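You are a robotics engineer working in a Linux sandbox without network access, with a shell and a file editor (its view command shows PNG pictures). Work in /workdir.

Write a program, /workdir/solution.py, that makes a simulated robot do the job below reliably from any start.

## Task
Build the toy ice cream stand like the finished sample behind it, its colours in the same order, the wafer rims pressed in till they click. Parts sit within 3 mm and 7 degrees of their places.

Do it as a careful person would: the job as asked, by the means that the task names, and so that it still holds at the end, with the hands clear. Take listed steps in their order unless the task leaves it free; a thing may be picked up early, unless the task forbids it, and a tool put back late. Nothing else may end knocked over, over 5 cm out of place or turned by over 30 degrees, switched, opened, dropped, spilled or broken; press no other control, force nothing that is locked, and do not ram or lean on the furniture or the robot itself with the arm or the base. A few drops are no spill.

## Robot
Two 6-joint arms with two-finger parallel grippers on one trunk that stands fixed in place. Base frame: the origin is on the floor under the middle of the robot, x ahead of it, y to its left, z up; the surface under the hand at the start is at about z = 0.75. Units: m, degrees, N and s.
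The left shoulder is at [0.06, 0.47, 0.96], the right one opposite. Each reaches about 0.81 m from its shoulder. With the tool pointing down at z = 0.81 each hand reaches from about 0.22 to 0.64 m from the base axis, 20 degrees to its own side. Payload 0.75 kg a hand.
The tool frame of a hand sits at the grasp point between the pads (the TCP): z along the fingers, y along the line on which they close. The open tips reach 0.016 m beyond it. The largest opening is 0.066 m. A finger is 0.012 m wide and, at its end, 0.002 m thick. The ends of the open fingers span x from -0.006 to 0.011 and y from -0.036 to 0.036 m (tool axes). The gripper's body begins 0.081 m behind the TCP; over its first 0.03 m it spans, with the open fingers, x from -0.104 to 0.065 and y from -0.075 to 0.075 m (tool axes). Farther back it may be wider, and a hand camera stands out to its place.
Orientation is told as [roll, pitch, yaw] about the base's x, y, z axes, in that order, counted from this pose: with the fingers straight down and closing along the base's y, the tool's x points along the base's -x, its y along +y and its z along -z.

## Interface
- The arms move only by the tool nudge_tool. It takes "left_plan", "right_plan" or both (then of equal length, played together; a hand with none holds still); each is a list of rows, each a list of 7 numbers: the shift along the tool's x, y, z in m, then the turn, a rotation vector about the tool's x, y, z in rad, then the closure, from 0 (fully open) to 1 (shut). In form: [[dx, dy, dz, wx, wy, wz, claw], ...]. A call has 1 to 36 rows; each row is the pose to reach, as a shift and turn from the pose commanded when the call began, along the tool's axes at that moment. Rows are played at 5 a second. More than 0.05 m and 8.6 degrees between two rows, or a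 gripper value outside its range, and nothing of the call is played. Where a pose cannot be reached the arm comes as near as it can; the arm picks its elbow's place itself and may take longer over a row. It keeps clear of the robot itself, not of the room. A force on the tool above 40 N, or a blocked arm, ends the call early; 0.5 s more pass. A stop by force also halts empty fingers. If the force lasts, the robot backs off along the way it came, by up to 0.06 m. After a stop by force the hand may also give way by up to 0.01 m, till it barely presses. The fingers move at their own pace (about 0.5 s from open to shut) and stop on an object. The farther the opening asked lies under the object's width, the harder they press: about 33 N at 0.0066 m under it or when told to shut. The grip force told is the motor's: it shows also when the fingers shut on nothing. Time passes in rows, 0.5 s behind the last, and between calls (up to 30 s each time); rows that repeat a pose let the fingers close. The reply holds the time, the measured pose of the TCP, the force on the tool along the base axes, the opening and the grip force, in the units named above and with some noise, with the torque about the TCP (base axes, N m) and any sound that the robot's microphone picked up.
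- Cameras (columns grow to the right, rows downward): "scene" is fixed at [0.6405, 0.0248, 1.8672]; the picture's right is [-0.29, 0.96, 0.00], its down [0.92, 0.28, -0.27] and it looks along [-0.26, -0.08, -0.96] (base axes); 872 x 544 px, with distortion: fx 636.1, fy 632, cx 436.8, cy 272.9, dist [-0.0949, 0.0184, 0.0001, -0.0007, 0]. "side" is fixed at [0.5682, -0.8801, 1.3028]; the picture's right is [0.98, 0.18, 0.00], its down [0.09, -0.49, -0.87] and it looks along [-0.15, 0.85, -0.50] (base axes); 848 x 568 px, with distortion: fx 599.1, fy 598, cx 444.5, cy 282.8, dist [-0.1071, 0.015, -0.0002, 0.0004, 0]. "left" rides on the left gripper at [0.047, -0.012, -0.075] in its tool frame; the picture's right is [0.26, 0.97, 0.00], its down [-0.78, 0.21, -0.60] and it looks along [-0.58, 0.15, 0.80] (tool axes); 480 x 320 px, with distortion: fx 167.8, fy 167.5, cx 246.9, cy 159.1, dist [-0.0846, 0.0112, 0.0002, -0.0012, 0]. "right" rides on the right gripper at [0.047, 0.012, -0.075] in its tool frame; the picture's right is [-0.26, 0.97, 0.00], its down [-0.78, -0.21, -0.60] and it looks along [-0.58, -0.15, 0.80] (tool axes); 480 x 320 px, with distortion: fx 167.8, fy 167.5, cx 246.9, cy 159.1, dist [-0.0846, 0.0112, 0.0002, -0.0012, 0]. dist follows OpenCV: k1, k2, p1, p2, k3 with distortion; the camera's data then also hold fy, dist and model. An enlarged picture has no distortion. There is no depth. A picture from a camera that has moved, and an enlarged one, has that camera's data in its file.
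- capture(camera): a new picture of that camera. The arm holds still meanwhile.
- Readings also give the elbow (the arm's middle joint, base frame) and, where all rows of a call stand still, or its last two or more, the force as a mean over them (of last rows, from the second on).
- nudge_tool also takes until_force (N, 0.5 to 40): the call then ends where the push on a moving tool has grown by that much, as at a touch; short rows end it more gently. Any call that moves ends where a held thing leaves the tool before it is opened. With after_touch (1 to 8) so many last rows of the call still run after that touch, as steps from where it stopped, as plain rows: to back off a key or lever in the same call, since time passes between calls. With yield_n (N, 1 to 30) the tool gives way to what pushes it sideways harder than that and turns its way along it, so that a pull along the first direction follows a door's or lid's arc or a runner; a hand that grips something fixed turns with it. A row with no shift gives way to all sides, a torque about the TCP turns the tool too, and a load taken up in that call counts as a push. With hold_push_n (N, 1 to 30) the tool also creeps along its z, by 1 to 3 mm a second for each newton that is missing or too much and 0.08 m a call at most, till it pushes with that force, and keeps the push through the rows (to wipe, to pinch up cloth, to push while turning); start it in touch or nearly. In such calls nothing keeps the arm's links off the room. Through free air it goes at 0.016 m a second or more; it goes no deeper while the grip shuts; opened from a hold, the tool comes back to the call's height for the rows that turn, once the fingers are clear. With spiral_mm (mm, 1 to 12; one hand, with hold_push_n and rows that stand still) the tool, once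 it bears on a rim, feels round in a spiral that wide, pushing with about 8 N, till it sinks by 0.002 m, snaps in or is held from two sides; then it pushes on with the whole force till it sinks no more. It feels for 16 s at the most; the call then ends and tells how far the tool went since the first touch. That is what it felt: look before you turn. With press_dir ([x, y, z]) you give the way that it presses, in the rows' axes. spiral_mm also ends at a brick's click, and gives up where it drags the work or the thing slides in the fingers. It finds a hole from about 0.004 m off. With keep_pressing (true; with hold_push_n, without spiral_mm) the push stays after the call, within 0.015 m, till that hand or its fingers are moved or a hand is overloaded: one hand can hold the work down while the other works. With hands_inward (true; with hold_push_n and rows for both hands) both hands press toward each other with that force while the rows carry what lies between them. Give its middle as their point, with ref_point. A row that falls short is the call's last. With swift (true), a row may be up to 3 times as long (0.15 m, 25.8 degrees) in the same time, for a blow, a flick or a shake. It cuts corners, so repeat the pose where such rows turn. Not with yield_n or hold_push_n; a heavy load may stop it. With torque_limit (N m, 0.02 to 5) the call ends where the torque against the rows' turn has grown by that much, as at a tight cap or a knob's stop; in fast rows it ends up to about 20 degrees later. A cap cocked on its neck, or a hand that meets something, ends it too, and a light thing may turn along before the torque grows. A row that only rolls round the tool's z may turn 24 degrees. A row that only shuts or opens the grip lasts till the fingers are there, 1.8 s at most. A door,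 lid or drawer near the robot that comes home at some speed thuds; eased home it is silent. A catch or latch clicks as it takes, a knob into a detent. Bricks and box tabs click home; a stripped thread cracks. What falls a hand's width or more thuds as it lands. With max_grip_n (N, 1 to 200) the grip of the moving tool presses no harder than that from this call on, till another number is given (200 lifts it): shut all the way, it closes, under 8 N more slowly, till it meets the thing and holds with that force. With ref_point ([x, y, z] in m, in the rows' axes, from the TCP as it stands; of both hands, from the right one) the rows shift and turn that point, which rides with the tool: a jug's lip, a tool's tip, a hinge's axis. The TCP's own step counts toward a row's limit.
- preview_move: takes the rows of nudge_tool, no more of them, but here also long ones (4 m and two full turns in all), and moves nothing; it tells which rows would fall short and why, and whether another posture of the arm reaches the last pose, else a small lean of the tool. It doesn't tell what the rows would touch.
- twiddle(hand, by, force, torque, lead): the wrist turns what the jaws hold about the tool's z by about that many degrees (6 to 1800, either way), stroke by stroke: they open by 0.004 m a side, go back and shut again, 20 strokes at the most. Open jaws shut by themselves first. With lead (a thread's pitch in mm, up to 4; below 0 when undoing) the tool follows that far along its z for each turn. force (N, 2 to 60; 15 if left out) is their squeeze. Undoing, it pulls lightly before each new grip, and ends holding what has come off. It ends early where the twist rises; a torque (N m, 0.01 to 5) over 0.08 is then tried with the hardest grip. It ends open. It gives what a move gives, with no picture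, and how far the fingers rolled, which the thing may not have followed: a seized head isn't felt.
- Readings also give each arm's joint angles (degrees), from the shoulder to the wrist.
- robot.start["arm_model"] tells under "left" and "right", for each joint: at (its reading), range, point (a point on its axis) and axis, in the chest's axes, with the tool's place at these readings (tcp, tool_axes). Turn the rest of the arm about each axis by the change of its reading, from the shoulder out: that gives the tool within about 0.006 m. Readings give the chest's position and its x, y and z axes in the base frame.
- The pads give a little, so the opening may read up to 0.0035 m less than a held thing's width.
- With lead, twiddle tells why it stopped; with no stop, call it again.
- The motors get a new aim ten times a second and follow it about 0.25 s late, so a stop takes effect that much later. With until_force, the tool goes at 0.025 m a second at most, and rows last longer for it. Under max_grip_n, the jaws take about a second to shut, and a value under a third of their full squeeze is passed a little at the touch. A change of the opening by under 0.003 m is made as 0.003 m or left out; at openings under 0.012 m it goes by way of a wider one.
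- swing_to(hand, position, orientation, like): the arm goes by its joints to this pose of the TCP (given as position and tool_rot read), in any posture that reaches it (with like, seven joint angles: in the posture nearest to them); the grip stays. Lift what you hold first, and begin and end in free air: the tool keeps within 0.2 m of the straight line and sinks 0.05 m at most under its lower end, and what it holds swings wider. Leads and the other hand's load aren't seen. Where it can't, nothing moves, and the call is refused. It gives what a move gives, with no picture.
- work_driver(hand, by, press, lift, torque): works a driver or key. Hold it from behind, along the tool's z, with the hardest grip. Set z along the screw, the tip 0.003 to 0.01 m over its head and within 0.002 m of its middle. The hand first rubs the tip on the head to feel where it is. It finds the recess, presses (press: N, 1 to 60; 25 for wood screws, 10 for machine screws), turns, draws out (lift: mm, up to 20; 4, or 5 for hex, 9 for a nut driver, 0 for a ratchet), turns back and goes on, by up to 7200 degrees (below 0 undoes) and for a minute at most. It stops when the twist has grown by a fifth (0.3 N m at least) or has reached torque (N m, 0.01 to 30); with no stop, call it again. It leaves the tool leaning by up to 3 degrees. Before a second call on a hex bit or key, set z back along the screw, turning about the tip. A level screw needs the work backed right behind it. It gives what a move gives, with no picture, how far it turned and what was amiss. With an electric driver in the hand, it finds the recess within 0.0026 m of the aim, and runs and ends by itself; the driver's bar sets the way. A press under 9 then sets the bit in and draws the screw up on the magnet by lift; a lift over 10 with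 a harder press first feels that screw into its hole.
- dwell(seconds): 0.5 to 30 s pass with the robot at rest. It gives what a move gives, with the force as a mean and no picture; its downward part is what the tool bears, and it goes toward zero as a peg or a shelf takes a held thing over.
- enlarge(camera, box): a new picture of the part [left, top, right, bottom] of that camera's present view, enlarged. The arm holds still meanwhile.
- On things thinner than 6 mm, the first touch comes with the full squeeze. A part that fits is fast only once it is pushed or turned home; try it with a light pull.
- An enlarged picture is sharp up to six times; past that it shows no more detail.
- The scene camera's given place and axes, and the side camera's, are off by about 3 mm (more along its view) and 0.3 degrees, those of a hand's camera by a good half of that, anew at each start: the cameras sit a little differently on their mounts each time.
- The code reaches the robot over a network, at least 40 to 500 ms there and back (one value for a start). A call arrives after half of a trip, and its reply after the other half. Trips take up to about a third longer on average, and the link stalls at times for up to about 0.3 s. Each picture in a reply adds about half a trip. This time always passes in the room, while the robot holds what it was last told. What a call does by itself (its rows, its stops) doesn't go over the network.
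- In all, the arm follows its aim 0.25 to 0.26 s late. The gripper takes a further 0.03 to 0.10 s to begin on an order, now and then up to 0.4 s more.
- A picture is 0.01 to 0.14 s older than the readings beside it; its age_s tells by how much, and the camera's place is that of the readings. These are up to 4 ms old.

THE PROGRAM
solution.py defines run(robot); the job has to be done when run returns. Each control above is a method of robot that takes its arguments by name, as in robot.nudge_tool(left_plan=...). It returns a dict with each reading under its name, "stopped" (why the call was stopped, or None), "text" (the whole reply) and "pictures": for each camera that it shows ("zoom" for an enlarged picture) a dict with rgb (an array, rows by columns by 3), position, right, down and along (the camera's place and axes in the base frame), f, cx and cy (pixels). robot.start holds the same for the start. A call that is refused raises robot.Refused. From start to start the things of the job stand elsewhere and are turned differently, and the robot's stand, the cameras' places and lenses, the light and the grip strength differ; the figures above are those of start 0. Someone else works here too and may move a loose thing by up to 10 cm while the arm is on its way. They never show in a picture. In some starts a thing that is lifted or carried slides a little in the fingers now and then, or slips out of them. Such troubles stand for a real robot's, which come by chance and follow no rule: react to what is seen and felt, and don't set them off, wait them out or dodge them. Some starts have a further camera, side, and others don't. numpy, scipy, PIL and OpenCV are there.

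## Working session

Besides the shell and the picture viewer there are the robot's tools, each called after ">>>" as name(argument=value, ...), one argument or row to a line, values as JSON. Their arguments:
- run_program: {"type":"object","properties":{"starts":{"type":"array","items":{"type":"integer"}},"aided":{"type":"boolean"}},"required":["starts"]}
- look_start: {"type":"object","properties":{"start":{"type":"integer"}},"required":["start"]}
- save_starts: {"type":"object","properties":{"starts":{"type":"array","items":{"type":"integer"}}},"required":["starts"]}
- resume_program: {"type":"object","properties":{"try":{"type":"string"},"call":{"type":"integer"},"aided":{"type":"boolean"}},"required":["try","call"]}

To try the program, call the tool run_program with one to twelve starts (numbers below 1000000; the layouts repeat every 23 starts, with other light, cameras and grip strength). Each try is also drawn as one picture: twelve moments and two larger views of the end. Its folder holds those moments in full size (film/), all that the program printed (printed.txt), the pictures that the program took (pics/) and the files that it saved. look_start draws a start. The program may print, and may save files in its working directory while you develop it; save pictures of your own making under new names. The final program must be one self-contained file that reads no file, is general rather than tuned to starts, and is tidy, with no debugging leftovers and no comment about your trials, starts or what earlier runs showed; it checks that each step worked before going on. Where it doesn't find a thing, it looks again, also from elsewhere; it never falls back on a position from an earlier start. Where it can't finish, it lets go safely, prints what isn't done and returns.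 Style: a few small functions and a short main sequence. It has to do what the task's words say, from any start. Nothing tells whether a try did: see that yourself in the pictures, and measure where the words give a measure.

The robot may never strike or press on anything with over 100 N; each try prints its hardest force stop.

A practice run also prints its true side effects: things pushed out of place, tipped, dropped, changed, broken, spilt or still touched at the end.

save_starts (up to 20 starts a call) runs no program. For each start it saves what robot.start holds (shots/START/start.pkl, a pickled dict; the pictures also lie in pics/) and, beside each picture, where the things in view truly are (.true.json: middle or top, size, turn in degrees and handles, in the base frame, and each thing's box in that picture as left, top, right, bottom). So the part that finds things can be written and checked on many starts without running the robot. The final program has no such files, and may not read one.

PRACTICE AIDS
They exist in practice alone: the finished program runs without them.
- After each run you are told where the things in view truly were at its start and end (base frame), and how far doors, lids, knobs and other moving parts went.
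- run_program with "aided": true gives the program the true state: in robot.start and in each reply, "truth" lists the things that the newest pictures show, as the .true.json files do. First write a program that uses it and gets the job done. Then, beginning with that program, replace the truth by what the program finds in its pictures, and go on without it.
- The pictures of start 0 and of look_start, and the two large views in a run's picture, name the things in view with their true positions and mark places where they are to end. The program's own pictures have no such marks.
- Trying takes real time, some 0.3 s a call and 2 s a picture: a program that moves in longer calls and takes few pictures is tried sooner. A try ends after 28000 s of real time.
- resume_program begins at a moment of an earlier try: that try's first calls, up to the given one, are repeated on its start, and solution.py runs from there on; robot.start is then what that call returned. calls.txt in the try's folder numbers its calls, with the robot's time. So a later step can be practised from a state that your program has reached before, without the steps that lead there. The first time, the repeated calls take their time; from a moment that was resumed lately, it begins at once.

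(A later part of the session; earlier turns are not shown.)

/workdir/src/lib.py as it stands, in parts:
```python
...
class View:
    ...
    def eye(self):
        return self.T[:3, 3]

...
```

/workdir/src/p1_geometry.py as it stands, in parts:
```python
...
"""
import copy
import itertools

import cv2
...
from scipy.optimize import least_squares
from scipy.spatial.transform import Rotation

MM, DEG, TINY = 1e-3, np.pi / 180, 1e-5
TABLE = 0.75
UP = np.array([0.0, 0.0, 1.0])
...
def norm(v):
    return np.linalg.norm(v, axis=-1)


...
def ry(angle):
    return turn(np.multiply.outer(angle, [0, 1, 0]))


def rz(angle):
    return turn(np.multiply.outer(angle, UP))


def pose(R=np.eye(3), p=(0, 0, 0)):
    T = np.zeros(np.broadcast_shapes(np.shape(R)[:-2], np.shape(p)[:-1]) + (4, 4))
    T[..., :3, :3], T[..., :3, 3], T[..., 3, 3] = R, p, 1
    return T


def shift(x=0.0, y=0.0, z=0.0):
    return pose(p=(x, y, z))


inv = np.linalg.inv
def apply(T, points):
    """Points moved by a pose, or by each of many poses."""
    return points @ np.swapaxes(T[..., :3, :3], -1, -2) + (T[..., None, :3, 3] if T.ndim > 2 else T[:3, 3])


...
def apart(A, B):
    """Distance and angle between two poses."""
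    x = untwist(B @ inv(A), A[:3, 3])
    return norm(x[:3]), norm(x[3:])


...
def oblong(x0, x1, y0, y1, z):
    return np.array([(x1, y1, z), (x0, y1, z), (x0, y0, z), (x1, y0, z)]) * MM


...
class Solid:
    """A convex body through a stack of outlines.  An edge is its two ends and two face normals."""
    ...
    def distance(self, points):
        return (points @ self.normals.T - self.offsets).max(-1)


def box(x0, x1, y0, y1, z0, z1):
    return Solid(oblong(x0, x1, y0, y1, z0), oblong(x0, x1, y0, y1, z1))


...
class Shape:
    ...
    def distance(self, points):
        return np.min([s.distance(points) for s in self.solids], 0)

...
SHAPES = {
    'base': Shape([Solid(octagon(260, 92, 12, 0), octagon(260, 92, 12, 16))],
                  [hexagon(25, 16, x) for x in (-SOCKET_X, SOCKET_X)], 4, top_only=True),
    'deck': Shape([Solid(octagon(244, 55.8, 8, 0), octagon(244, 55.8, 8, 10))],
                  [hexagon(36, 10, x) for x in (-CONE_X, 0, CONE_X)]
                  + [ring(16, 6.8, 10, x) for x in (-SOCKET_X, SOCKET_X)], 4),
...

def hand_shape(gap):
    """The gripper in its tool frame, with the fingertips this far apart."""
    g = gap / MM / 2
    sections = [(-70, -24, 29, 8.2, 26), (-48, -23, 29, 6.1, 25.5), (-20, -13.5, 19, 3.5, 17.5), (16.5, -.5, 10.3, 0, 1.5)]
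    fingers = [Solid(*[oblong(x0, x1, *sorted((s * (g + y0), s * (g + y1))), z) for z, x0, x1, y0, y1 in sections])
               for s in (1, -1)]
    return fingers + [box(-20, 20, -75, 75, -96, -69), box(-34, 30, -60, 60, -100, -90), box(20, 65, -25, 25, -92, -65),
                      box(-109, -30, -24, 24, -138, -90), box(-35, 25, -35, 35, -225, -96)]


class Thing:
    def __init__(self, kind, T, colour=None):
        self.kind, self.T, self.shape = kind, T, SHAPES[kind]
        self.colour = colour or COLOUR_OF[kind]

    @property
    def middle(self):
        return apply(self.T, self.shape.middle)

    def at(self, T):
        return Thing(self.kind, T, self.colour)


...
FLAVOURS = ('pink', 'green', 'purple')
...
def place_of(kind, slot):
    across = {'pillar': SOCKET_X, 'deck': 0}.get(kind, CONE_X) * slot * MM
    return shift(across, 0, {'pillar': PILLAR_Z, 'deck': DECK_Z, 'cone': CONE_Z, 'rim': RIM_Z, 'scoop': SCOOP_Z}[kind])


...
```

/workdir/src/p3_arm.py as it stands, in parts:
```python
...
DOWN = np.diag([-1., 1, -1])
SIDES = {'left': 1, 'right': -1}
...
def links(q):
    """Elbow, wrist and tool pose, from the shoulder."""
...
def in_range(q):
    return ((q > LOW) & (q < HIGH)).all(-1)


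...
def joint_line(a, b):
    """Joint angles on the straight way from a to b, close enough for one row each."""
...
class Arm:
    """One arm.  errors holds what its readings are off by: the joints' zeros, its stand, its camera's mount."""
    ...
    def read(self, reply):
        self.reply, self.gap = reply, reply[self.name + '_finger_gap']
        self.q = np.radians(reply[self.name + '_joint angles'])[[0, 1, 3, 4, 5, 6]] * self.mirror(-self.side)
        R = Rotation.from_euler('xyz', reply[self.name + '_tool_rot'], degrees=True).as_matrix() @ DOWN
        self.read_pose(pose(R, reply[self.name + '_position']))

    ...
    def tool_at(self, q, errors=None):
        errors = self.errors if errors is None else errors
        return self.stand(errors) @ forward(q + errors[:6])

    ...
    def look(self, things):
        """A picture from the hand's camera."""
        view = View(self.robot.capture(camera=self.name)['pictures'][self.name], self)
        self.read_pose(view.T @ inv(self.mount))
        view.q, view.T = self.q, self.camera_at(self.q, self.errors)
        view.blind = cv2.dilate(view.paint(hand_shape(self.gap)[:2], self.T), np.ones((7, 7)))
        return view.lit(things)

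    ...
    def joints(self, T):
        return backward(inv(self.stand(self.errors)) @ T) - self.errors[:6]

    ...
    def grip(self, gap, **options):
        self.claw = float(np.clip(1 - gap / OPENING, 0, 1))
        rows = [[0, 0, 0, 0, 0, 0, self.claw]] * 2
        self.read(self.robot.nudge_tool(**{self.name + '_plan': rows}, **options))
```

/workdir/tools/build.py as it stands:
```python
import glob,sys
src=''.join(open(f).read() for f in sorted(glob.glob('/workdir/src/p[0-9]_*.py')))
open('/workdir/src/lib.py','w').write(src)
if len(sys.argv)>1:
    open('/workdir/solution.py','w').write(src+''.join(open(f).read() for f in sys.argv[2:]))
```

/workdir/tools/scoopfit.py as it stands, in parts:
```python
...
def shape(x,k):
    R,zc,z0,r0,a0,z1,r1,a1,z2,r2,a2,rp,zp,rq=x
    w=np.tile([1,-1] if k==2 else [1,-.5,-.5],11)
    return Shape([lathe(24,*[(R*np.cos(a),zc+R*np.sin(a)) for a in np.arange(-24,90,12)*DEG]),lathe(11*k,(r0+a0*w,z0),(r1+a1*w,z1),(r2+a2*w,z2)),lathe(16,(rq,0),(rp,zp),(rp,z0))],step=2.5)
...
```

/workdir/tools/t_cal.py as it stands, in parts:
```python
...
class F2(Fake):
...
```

View /workdir/v/a.png

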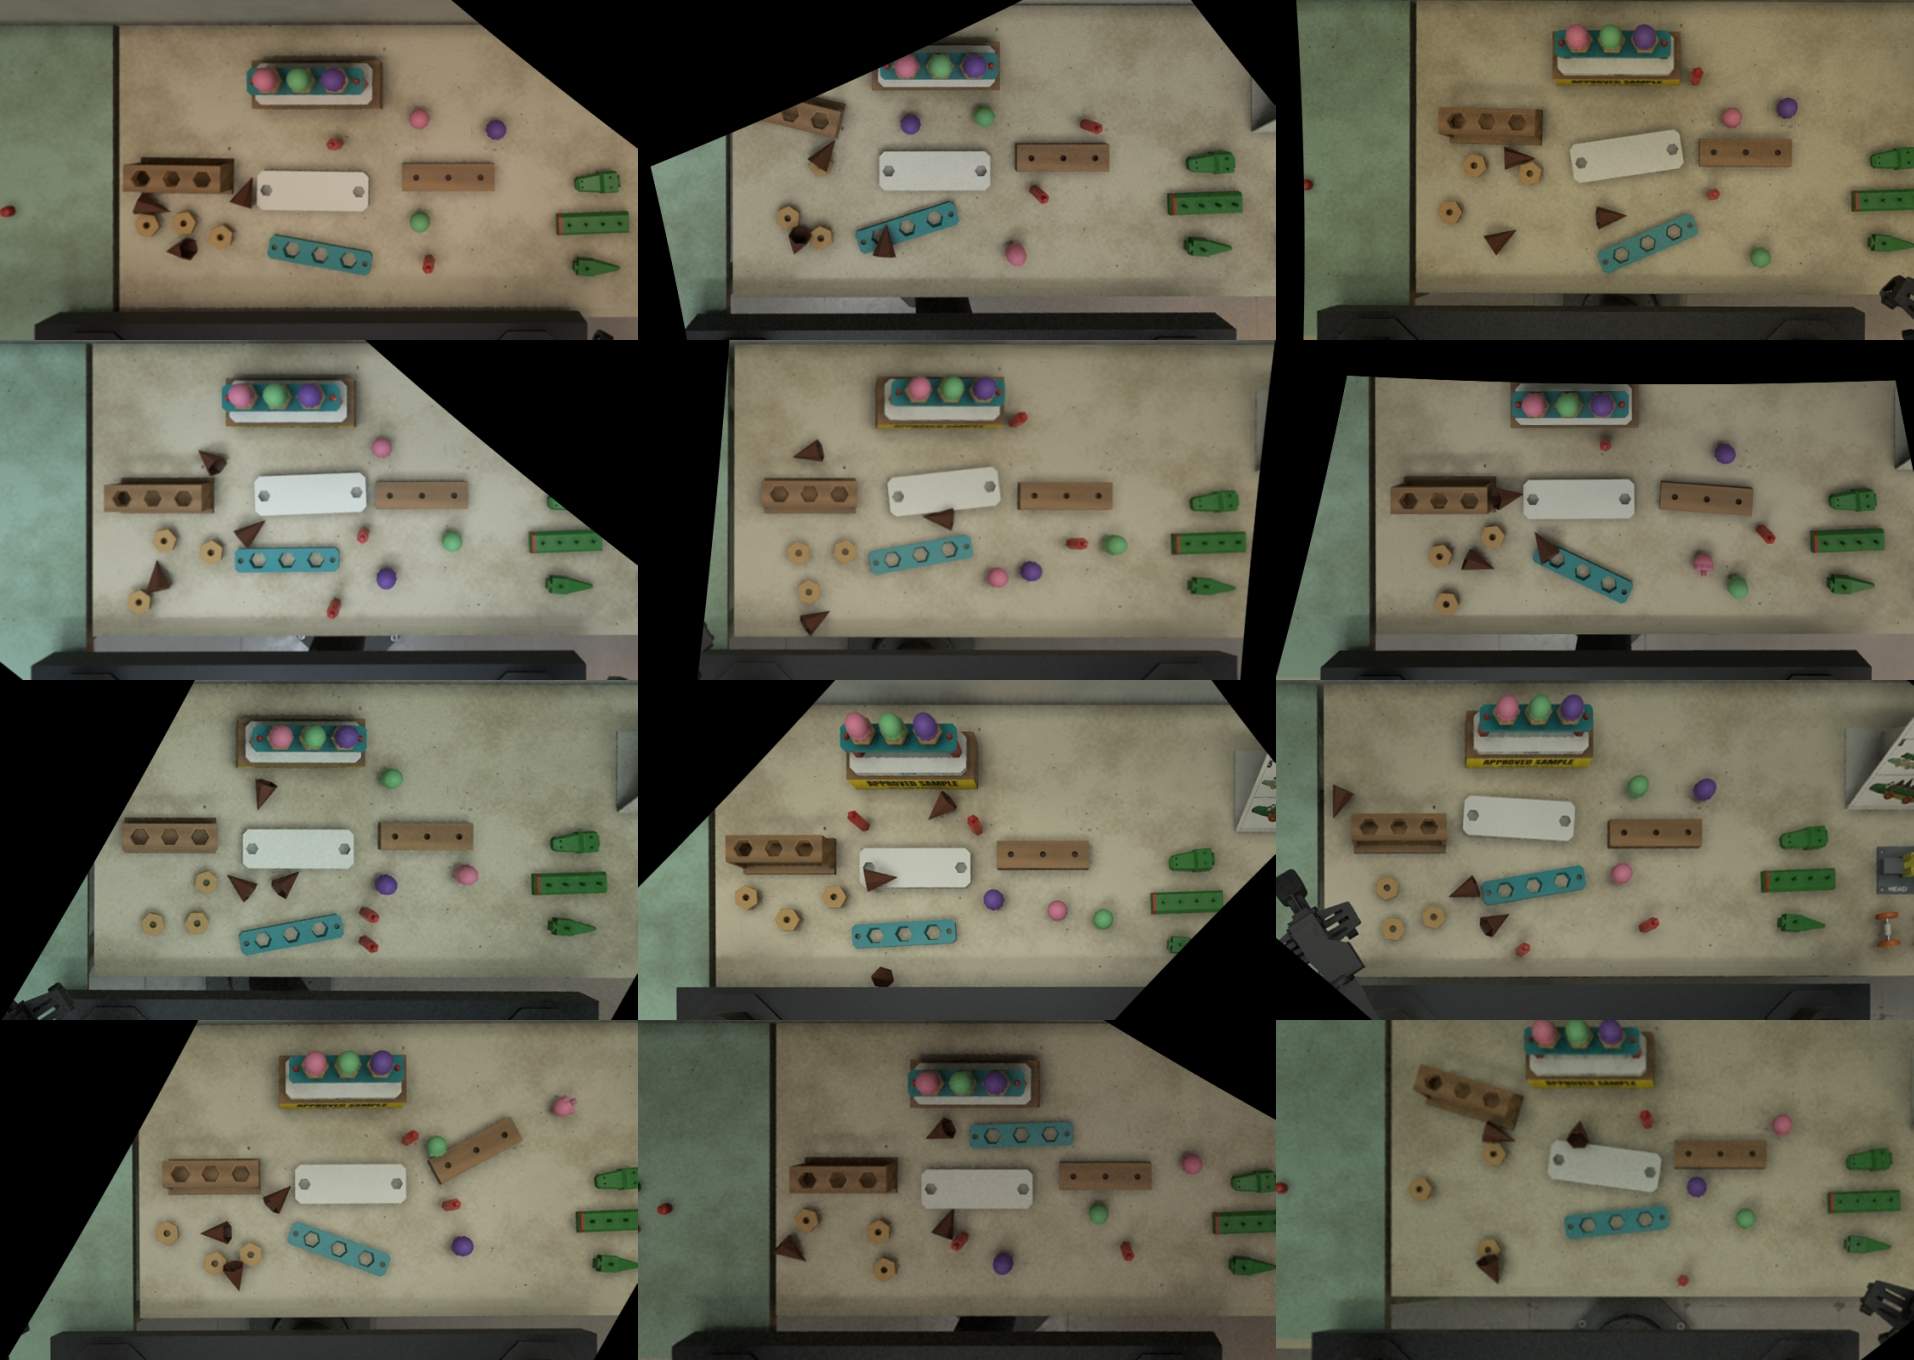

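```bash
cd /workdir; python - <<'E'
s=open('src/p1_geometry.py').read()
a=s.index("def hand_shape"); b=s.index("class Thing:")
s=s[:a]+'''TIP = 16.5 * MM


@functools.cache
def hand_shape(gap):
    """The gripper in its tool frame, with the fingertips this many mm apart."""
    sections = [(-70, -24, 29, 8.2, 26), (-48, -23, 29, 6.1, 25.5), (-20, -13.5, 19, 3.5, 17.5), (16.5, -.5, 10, 0, 2)]
    fingers = [Solid(*[oblong(x0, x1, *sorted((s * (gap / 2 + y0), s * (gap / 2 + y1))), z) for z, x0, x1, y0, y1 in sections])
               for s in (1, -1)]
    pads = [box(-6, 6, y, y + 3, -16, 16) for y in (gap / 2, -gap / 2 - 3)]
    return fingers + pads + [box(-24, 24, -79, 79, -96, -65), box(-38, 34, -64, 64, -100, -86), box(20, 69, -29, 29, -96, -61),
                             box(-113, -30, -28, 28, -140, -86), box(-39, 29, -39, 39, -225, -96)]


'''+s[b:]
s=s.replace("import copy\n","import copy\nimport functools\n")
open('src/p1_geometry.py','w').write(s)
s=open('src/p3_arm.py').read()
s=s.replace("hand_shape(self.gap)[:2]","hand_shape(round(self.gap / MM))[:2]")
open('src/p3_arm.py','w').write(s)
E
cat > src/p6_planning.py <<'E'


# ---------------------------------------------------------------- planning

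# How each part can be held: its width there, the heading of the grip, the height of the contact,
# how far the fingertips reach past it (mm and degrees), and a cost.
GRIPS = {
    'pillar': [(23.8, 0, 48, (9,), 0), (27.4, 30, 48, (9,), 4)],
    'deck': [(55.8, 0, 5, (3.5, 2, .5, -1, -2.5), 0)],
    'cone': [(47.5, 0, 67, (9,), 0), (54.8, 30, 67, (9,), 1)],
    'rim': [(50.9, 0, 12.7, (8, 5, 2), 0)],
    'scoop': [(47, 0, 26, (7,), 0)],
}
LIKE_SIDES = {'pillar': 6, 'deck': 2, 'cone': 6, 'rim': 6, 'scoop': 24}
LIFT = {'pillar': .035, 'deck': .035, 'cone': .066, 'rim': .03, 'scoop': .035}
PAD_X, SPARE, BACK_OFF, FAR = 2.5 * MM, 9, .055, .03
PLATFORM_X, PLATFORM_Z = .178, .833
MOVE_COST = 8


def sides_of(kind):
    """The turns about its own axis that leave a part as it is."""
    return pose(rz(np.arange(LIKE_SIDES[kind]) * 2 * np.pi / LIKE_SIDES[kind]))


class Grip:
    """A way to hold a part.  G is the tool's pose in the part's frame."""

    def __init__(self, width, heading, height, bite, lean, cost):
        self.width, self.opening, self.cost = width * MM, min(round(width) + SPARE, 66), cost
        self.G = pose(rz(heading * DEG) @ ry(lean * DEG) @ DOWN, (0, 0, height * MM)) @ shift(-PAD_X, 0, bite * MM - TIP)


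@functools.cache
def grips_of(kind):
    grips = [Grip(width, heading, height, bite, lean, cost + .25 * (bites[0] - bite))
             for width, heading, height, bites, cost in GRIPS[kind] for bite in bites for lean in range(-170, 181, 10)]
    return [g for g in grips if min(s.distance(apply(inv(g.G), SHAPES[kind].skin)).min() for s in hand_shape(g.opening)) > 2 * MM]


class Room:
    """What a hand has to keep clear of."""

    def __init__(self, things, clutter, wall):
        self.things, self.wall = things, wall
        edge = np.linspace((PLATFORM_X, -.62, PLATFORM_Z), (PLATFORM_X, .62, PLATFORM_Z), 200)
        self.points = np.vstack([apply(t.T, t.shape.skin) for t in things] + [clutter, edge])

    def off_furniture(self, points):
        x, z = points[..., 0], points[..., 2]
        return np.minimum(np.minimum(z - TABLE, self.wall - x), np.maximum(x - PLATFORM_X, z - PLATFORM_Z)).min(-1)

    def clearance(self, solids, poses):
        """How near the solids come to any of the things at each of these poses, up to FAR."""
        corners = apply(poses, np.vstack([s.corners for s in solids]))
        low, high = corners.min((0, 1)) - FAR, corners.max((0, 1)) + FAR
        points = apply(inv(poses), self.points[((self.points > low) & (self.points < high)).all(1)])
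        least = np.full(len(poses), FAR)
        for solid in solids:
            i, j = np.nonzero(np.square(points - solid.middle).sum(2) < (solid.radius + FAR) ** 2)
            np.minimum.at(least, i, solid.distance(points[i, j]))
        for thing in self.things:
            i, j = np.nonzero(np.square(corners - thing.middle).sum(2) < (thing.shape.radius + FAR) ** 2)
            if len(i):
                np.minimum.at(least, i, thing.shape.distance(apply(inv(thing.T), corners[i, j])))
        return least

    def off_forearm(self, arm, q):
        elbow, wrist, _ = links(q)
        along = arm.shoulder + np.linspace(elbow, wrist, 7).reshape(-1, 3)
        return cdist(along, self.points[self.points[:, 2] > along[:, 2].min() - .08]).min(initial=1) - .045


def way_in(T, lift):
    """Tool poses on the two ways to and from T: along the fingers and from straight above."""
    T = T[..., None, :, :]
    return np.concatenate([T @ pose(p=np.outer([0, .2, .5, 1], -UP * BACK_OFF)), pose(p=np.outer([.25, .55, 1], UP * lift)) @ T], -3)


def effort(arm, T, kind, opening, room):
    """How awkward each of the tool poses T is for the arm; infinite where it is out of the question."""
    cost = np.full(len(T), np.inf)
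    lean = np.arccos(np.clip(-T[:, 2, 2], -1, 1))
    i = np.flatnonzero(lean < 72 * DEG)
    q = arm.joints(way_in(T[i], LIFT[kind])[:, [0, 3, 6]])
    floor = room.off_furniture(apply(T[i], np.vstack([s.corners for s in hand_shape(opening)])))
    fine = in_range(q).all(1) & (np.ptp(q, axis=1).max(1) < 50 * DEG) & (floor > 1.2 * MM)
    stretch = np.maximum(0, 50 * DEG - q[:, :, 2].min(1)) / (14 * DEG)
    flat_wrist = np.maximum(0, 30 * DEG - q[:, :, 4].min(1)) / (14 * DEG)
    cost[i] = np.where(fine, (lean[i] / (40 * DEG)) ** 2 + (lean[i] / (55 * DEG)) ** 6 + stretch ** 2 + flat_wrist ** 2, np.inf)
    return cost


def crowding(arm, T, kind, opening, room):
    """The cost of coming near other things on the way to and from the tool pose T."""
    free = min(room.clearance(hand_shape(opening), way_in(T, LIFT[kind])).min(), room.off_forearm(arm, arm.joints(T)))
    return 16 * MM / (max(free, 0) + 1 * MM) + 3 * max(0, 1 - free / MM) if free > -3 * MM else np.inf


def route(arms, thing, goals, stations, room, doubt):
    """The cheapest way to get a part to one of the goal poses, by way of stations if need be.

    Returns its cost and its first move: arm, grip, tool pose at the part, and the pose to take it to."""
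    kind, grips = thing.kind, grips_of(thing.kind)
    places = np.array([thing.T, *goals, *stations])
    tools = places[:, None, None] @ sides_of(kind) @ np.array([g.G for g in grips])[:, None]
    cost = np.full((len(places), len(arms), *tools.shape[1:3]), np.inf)
    for (a, arm), opening in itertools.product(enumerate(arms), {g.opening for g in grips}):
        same = np.array([g.opening == opening for g in grips])
        cost[:, a, same] = effort(arm, tools[:, same].reshape(-1, 4, 4), kind, opening, room).reshape(len(places), same.sum(), -1)
    cost[0] += doubt * np.random.default_rng(doubt).random(cost.shape[1:]) * 2
    per_move, least, checked = np.tile([MOVE_COST + g.cost for g in grips], len(arms)), cost.min(3), set()
    while True:
        C = least.reshape(len(places), -1)
        to_go, plans = np.r_[np.inf, np.zeros(len(goals)), np.full(len(stations), np.inf)], []
        for _ in range(3 if len(stations) else 1):
            onward = C + to_go[:, None]
            whole = C + onward.min(0) + per_move
            plans.append((whole.argmin(1), onward.argmin(0)))
            to_go = np.minimum(to_go, whole.min(1))
        if to_go[0] == np.inf:
            return np.inf, None
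        at, stops = 0, []
        for best_grip, best_place in reversed(plans):
            if not 0 < at <= len(goals):
                a, g = divmod(best_grip[at], len(grips))
                before, at = at, best_place[best_grip[at]]
                stops += [(place, a, g, cost[place, a, g].argmin()) for place in (before, at)]
        unchecked = [stop for stop in stops if stop not in checked]
        if not unchecked:
            (_, a, g, side), (to, *_) = stops[:2]
            return to_go[0], (arms[a], grips[g], tools[0, g, side], places[to])
        for place, a, g, side in set(unchecked):
            checked.add((place, a, g, side))
            cost[place, a, g, side] += crowding(arms[a], tools[place, g, side], kind, grips[g].opening, room)
            least[place, a, g] = cost[place, a, g].min()


def best_release(arm, kind, grip, held, places, room):
    """For a part that sits in the tool's frame at held: the best pose of it among the places and their like sides."""
    poses = (np.array(places)[:, None] @ sides_of(kind)).reshape(-1, 4, 4)
    cost = effort(arm, poses @ inv(held), kind, grip.opening, room)
    best, least = None, np.inf
    for i in np.argsort(cost):
        if cost[i] < least:
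            total = cost[i] + crowding(arm, poses[i] @ inv(held), kind, grip.opening, room)
            best, least = (poses[i], total) if total < least else (best, least)
    return best


def clear_way(arm, goal, room, load=None):
    """The legs of a way by the joints to goal, raised as far as it takes to keep clear of things."""
    def margin(path):
        T = arm.tool_at(path)
        movers = [(hand_shape(round(arm.gap / MM)), T)] + ([(load.shape.solids, T @ load.T)] if load else [])
        return np.min([np.minimum(room.clearance(solids, poses), room.off_furniture(apply(poses, np.vstack([s.corners for s in solids]))))
                       for solids, poses in movers], 0)

    ends, best = margin(np.array([arm.q, goal])), (-np.inf, None)
    for first, last in sorted(itertools.product((0, 5, 11, 20, 32), repeat=2), key=sum):
        stops = [arm.q, arm.q - np.eye(6)[1] * first * DEG, goal - np.eye(6)[1] * last * DEG, goal]
        legs = [joint_line(a, b) for a, b in zip(stops, stops[1:]) if np.abs(a - b).max() > TINY]
        path = np.vstack([np.linspace(a, b, 3)[1:] for a, b in itertools.pairwise(np.vstack([arm.q, *legs]))] or [goal])
        tips = arm.tool_at(path)[:, :3, 3]
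        wanted = np.min([np.full(len(path), .025), *(end - 2 * MM + .3 * norm(tips - arm.tool_at(q)[:3, 3])
                                                     for end, q in zip(ends, (arm.q, goal)))], 0)
        short = min((margin(path) - wanted).min(), room.off_forearm(arm, path), 0)
        best = max(best, (short, legs), key=lambda way: way[0])
        if short == 0:
            break
    return best[1]
E
sed -i 's/^from scipy.spatial.transform/from scipy.spatial.distance import cdist\nfrom scipy.spatial.transform/' src/p1_geometry.py
python tools/build.py
cat > tools/t_plan.py <<'E'
import sys; sys.path[:0]=['/workdir/tools']
from t_cal import *
def one(n):
    r=F2(n); k,e,E=pickle.load(open(f'v/cal{n}.pkl','rb')); known=[Thing(*x) for x in k]; arms=[Arm(r,h) for h in SIDES]
    for a,x in zip(arms,E): a.errors=x
    base=known[14]; B=base.T if base.T[1,0]<0 else base.T@pose(rz(np.pi)); out=[str(n)]; t0=time.time()
    for kind,slots in (('pillar',(-1,1)),('deck',(0,)),('cone',(-1,0,1)),('rim',(-1,0,1)),('scoop',(-1,0,1))):
        for slot in slots:
            loose=[t for t in known[15:] if t.kind==kind and not hasattr(t,'done') and (kind!='scoop' or t.colour==FLAVOURS[slot+1])]
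            goal=B@place_of(kind,slot)
            res=[(route(arms,t,[goal],[],Room([o for o in known if o is not t],np.zeros((0,3)),known[0].T[0,3]+.08),0),t) for t in loose]
            (c,m),t=min(res,key=lambda x:x[0][0])
            if m:
                a,g,T,_=m; lean=np.arctan2(-g.G[:2,2]@(rz(np.pi/2)@g.G[:3,1])[:2],-g.G[2,2])/DEG
                out.append('%s%d:%s%.0f(%.0f,%.0f)'%(kind[:2],slot,a.name[0],c-8,lean,np.arccos(-T[2,2])/DEG))
            else: out.append('%s%d:--'%(kind[:2],slot))
            t.T=goal; t.done=1
    return ' '.join(out)+' %.0fs'%(time.time()-t0)
if __name__=='__main__':
    from multiprocessing import Pool
    print({k:len(grips_of(k)) for k in GRIPS})
    for x in Pool(2).imap(one,[int(a) for a in sys.argv[1:]] or range(46,58)): print(x)
E
OMP_NUM_THREADS=1 python tools/t_plan.py
```

```text
{'pillar': 72, 'deck': 100, 'cone': 72, 'rim': 108, 'scoop': 36}
46 pi-1:l5(-40,40) pi1:r1(0,0) de0:l1(-10,10) co-1:l10(-60,29) co0:l17(40,33) co1:-- ri-1:l3(-10,10) ri0:l4(-10,10) ri1:l5(30,30) sc-1:r6(40,40) sc0:r4(20,20) sc1:r4(10,10) 6s
47 pi-1:-- pi1:r1(-10,10) de0:l3(-20,20) co-1:l8(-50,34) co0:l9(-20,54) co1:l19(40,23) ri-1:l3(-10,10) ri0:l4(-20,20) ri1:l6(-30,30) sc-1:l5(20,20) sc0:r11(50,50) sc1:-- 6s
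48 pi-1:r3(-30,30) pi1:r4(40,40) de0:r4(-20,20) co-1:l7(30,42) co0:-- co1:-- ri-1:l5(-30,30) ri0:l10(-40,40) ri1:-- sc-1:r5(30,30) sc0:r4(20,20) sc1:r4(10,10) 3s
49 pi-1:l1(10,10) pi1:r2(10,10) de0:l5(-30,30) co-1:l9(50,21) co0:l11(-40,31) co1:-- ri-1:l4(-20,20) ri0:l6(-40,40) ri1:l9(-40,40) sc-1:r9(50,50) sc0:r6(-30,30) sc1:r5(20,20) 4s
50 pi-1:-- pi1:r8(50,50) de0:-- co-1:-- co0:-- co1:-- ri-1:l3(-10,10) ri0:l5(-30,30) ri1:l9(-40,40) sc-1:l4(20,20) sc0:r6(40,40) sc1:r5(30,30) 3s
51 pi-1:-- pi1:-- de0:l5(-20,20) co-1:l6(30,47) co0:l8(40,32) co1:-- ri-1:l4(10,10) ri0:l5(-20,20) ri1:l7(-30,30) sc-1:r14(-70,47) sc0:r6(40,40) sc1:r5(30,30) 3s
52 pi-1:l2(20,20) pi1:r1(-10,10) de0:l2(-20,20) co-1:l8(50,22) co0:l7(30,42) co1:-- ri-1:l3(-10,10) ri0:l4(-20,20) ri1:l6(40,40) sc-1:r10(50,50) sc0:r6(40,40) sc1:r4(20,20) 5s
53 pi-1:l3(0,0) pi1:r2(-20,20) de0:l1(0,0) co-1:-- co0:-- co1:-- ri-1:l3(-10,10) ri0:l3(0,0) ri1:l4(10,10) sc-1:r14(50,50) sc0:r7(40,40) sc1:l4(20,20) 9s
54 pi-1:l1(0,0) pi1:l2(30,30) de0:l3(-20,20) co-1:l7(30,41) co0:l9(-30,42) co1:l14(70,29) ri-1:l3(-10,10) ri0:l4(10,10) ri1:l5(20,20) sc-1:l5(30,30) sc0:-- sc1:r16(60,60) 4s
55 pi-1:r3(-30,30) pi1:r2(20,20) de0:r2(-20,20) co-1:l8(40,32) co0:l14(-40,31) co1:-- ri-1:l4(-30,30) ri0:l9(-40,40) ri1:-- sc-1:r14(-70,47) sc0:r7(40,7) sc1:r4(10,10) 3s
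56 pi-1:l2(-10,10) pi1:r1(0,0) de0:-- co-1:l7(40,32) co0:l8(40,31) co1:-- ri-1:l4(-20,20) ri0:l7(-40,40) ri1:l30(50,50) sc-1:r5(30,30) sc0:r4(20,20) sc1:r3(0,0) 4s
57 pi-1:l12(50,50) pi1:r4(30,30) de0:r5(-30,30) co-1:l8(40,15) co0:-- co1:-- ri-1:l4(30,30) ri0:l9(-40,40) ri1:l30(50,50) sc-1:r9(50,50) sc0:r5(30,30) sc1:r4(20,20) 2s
```

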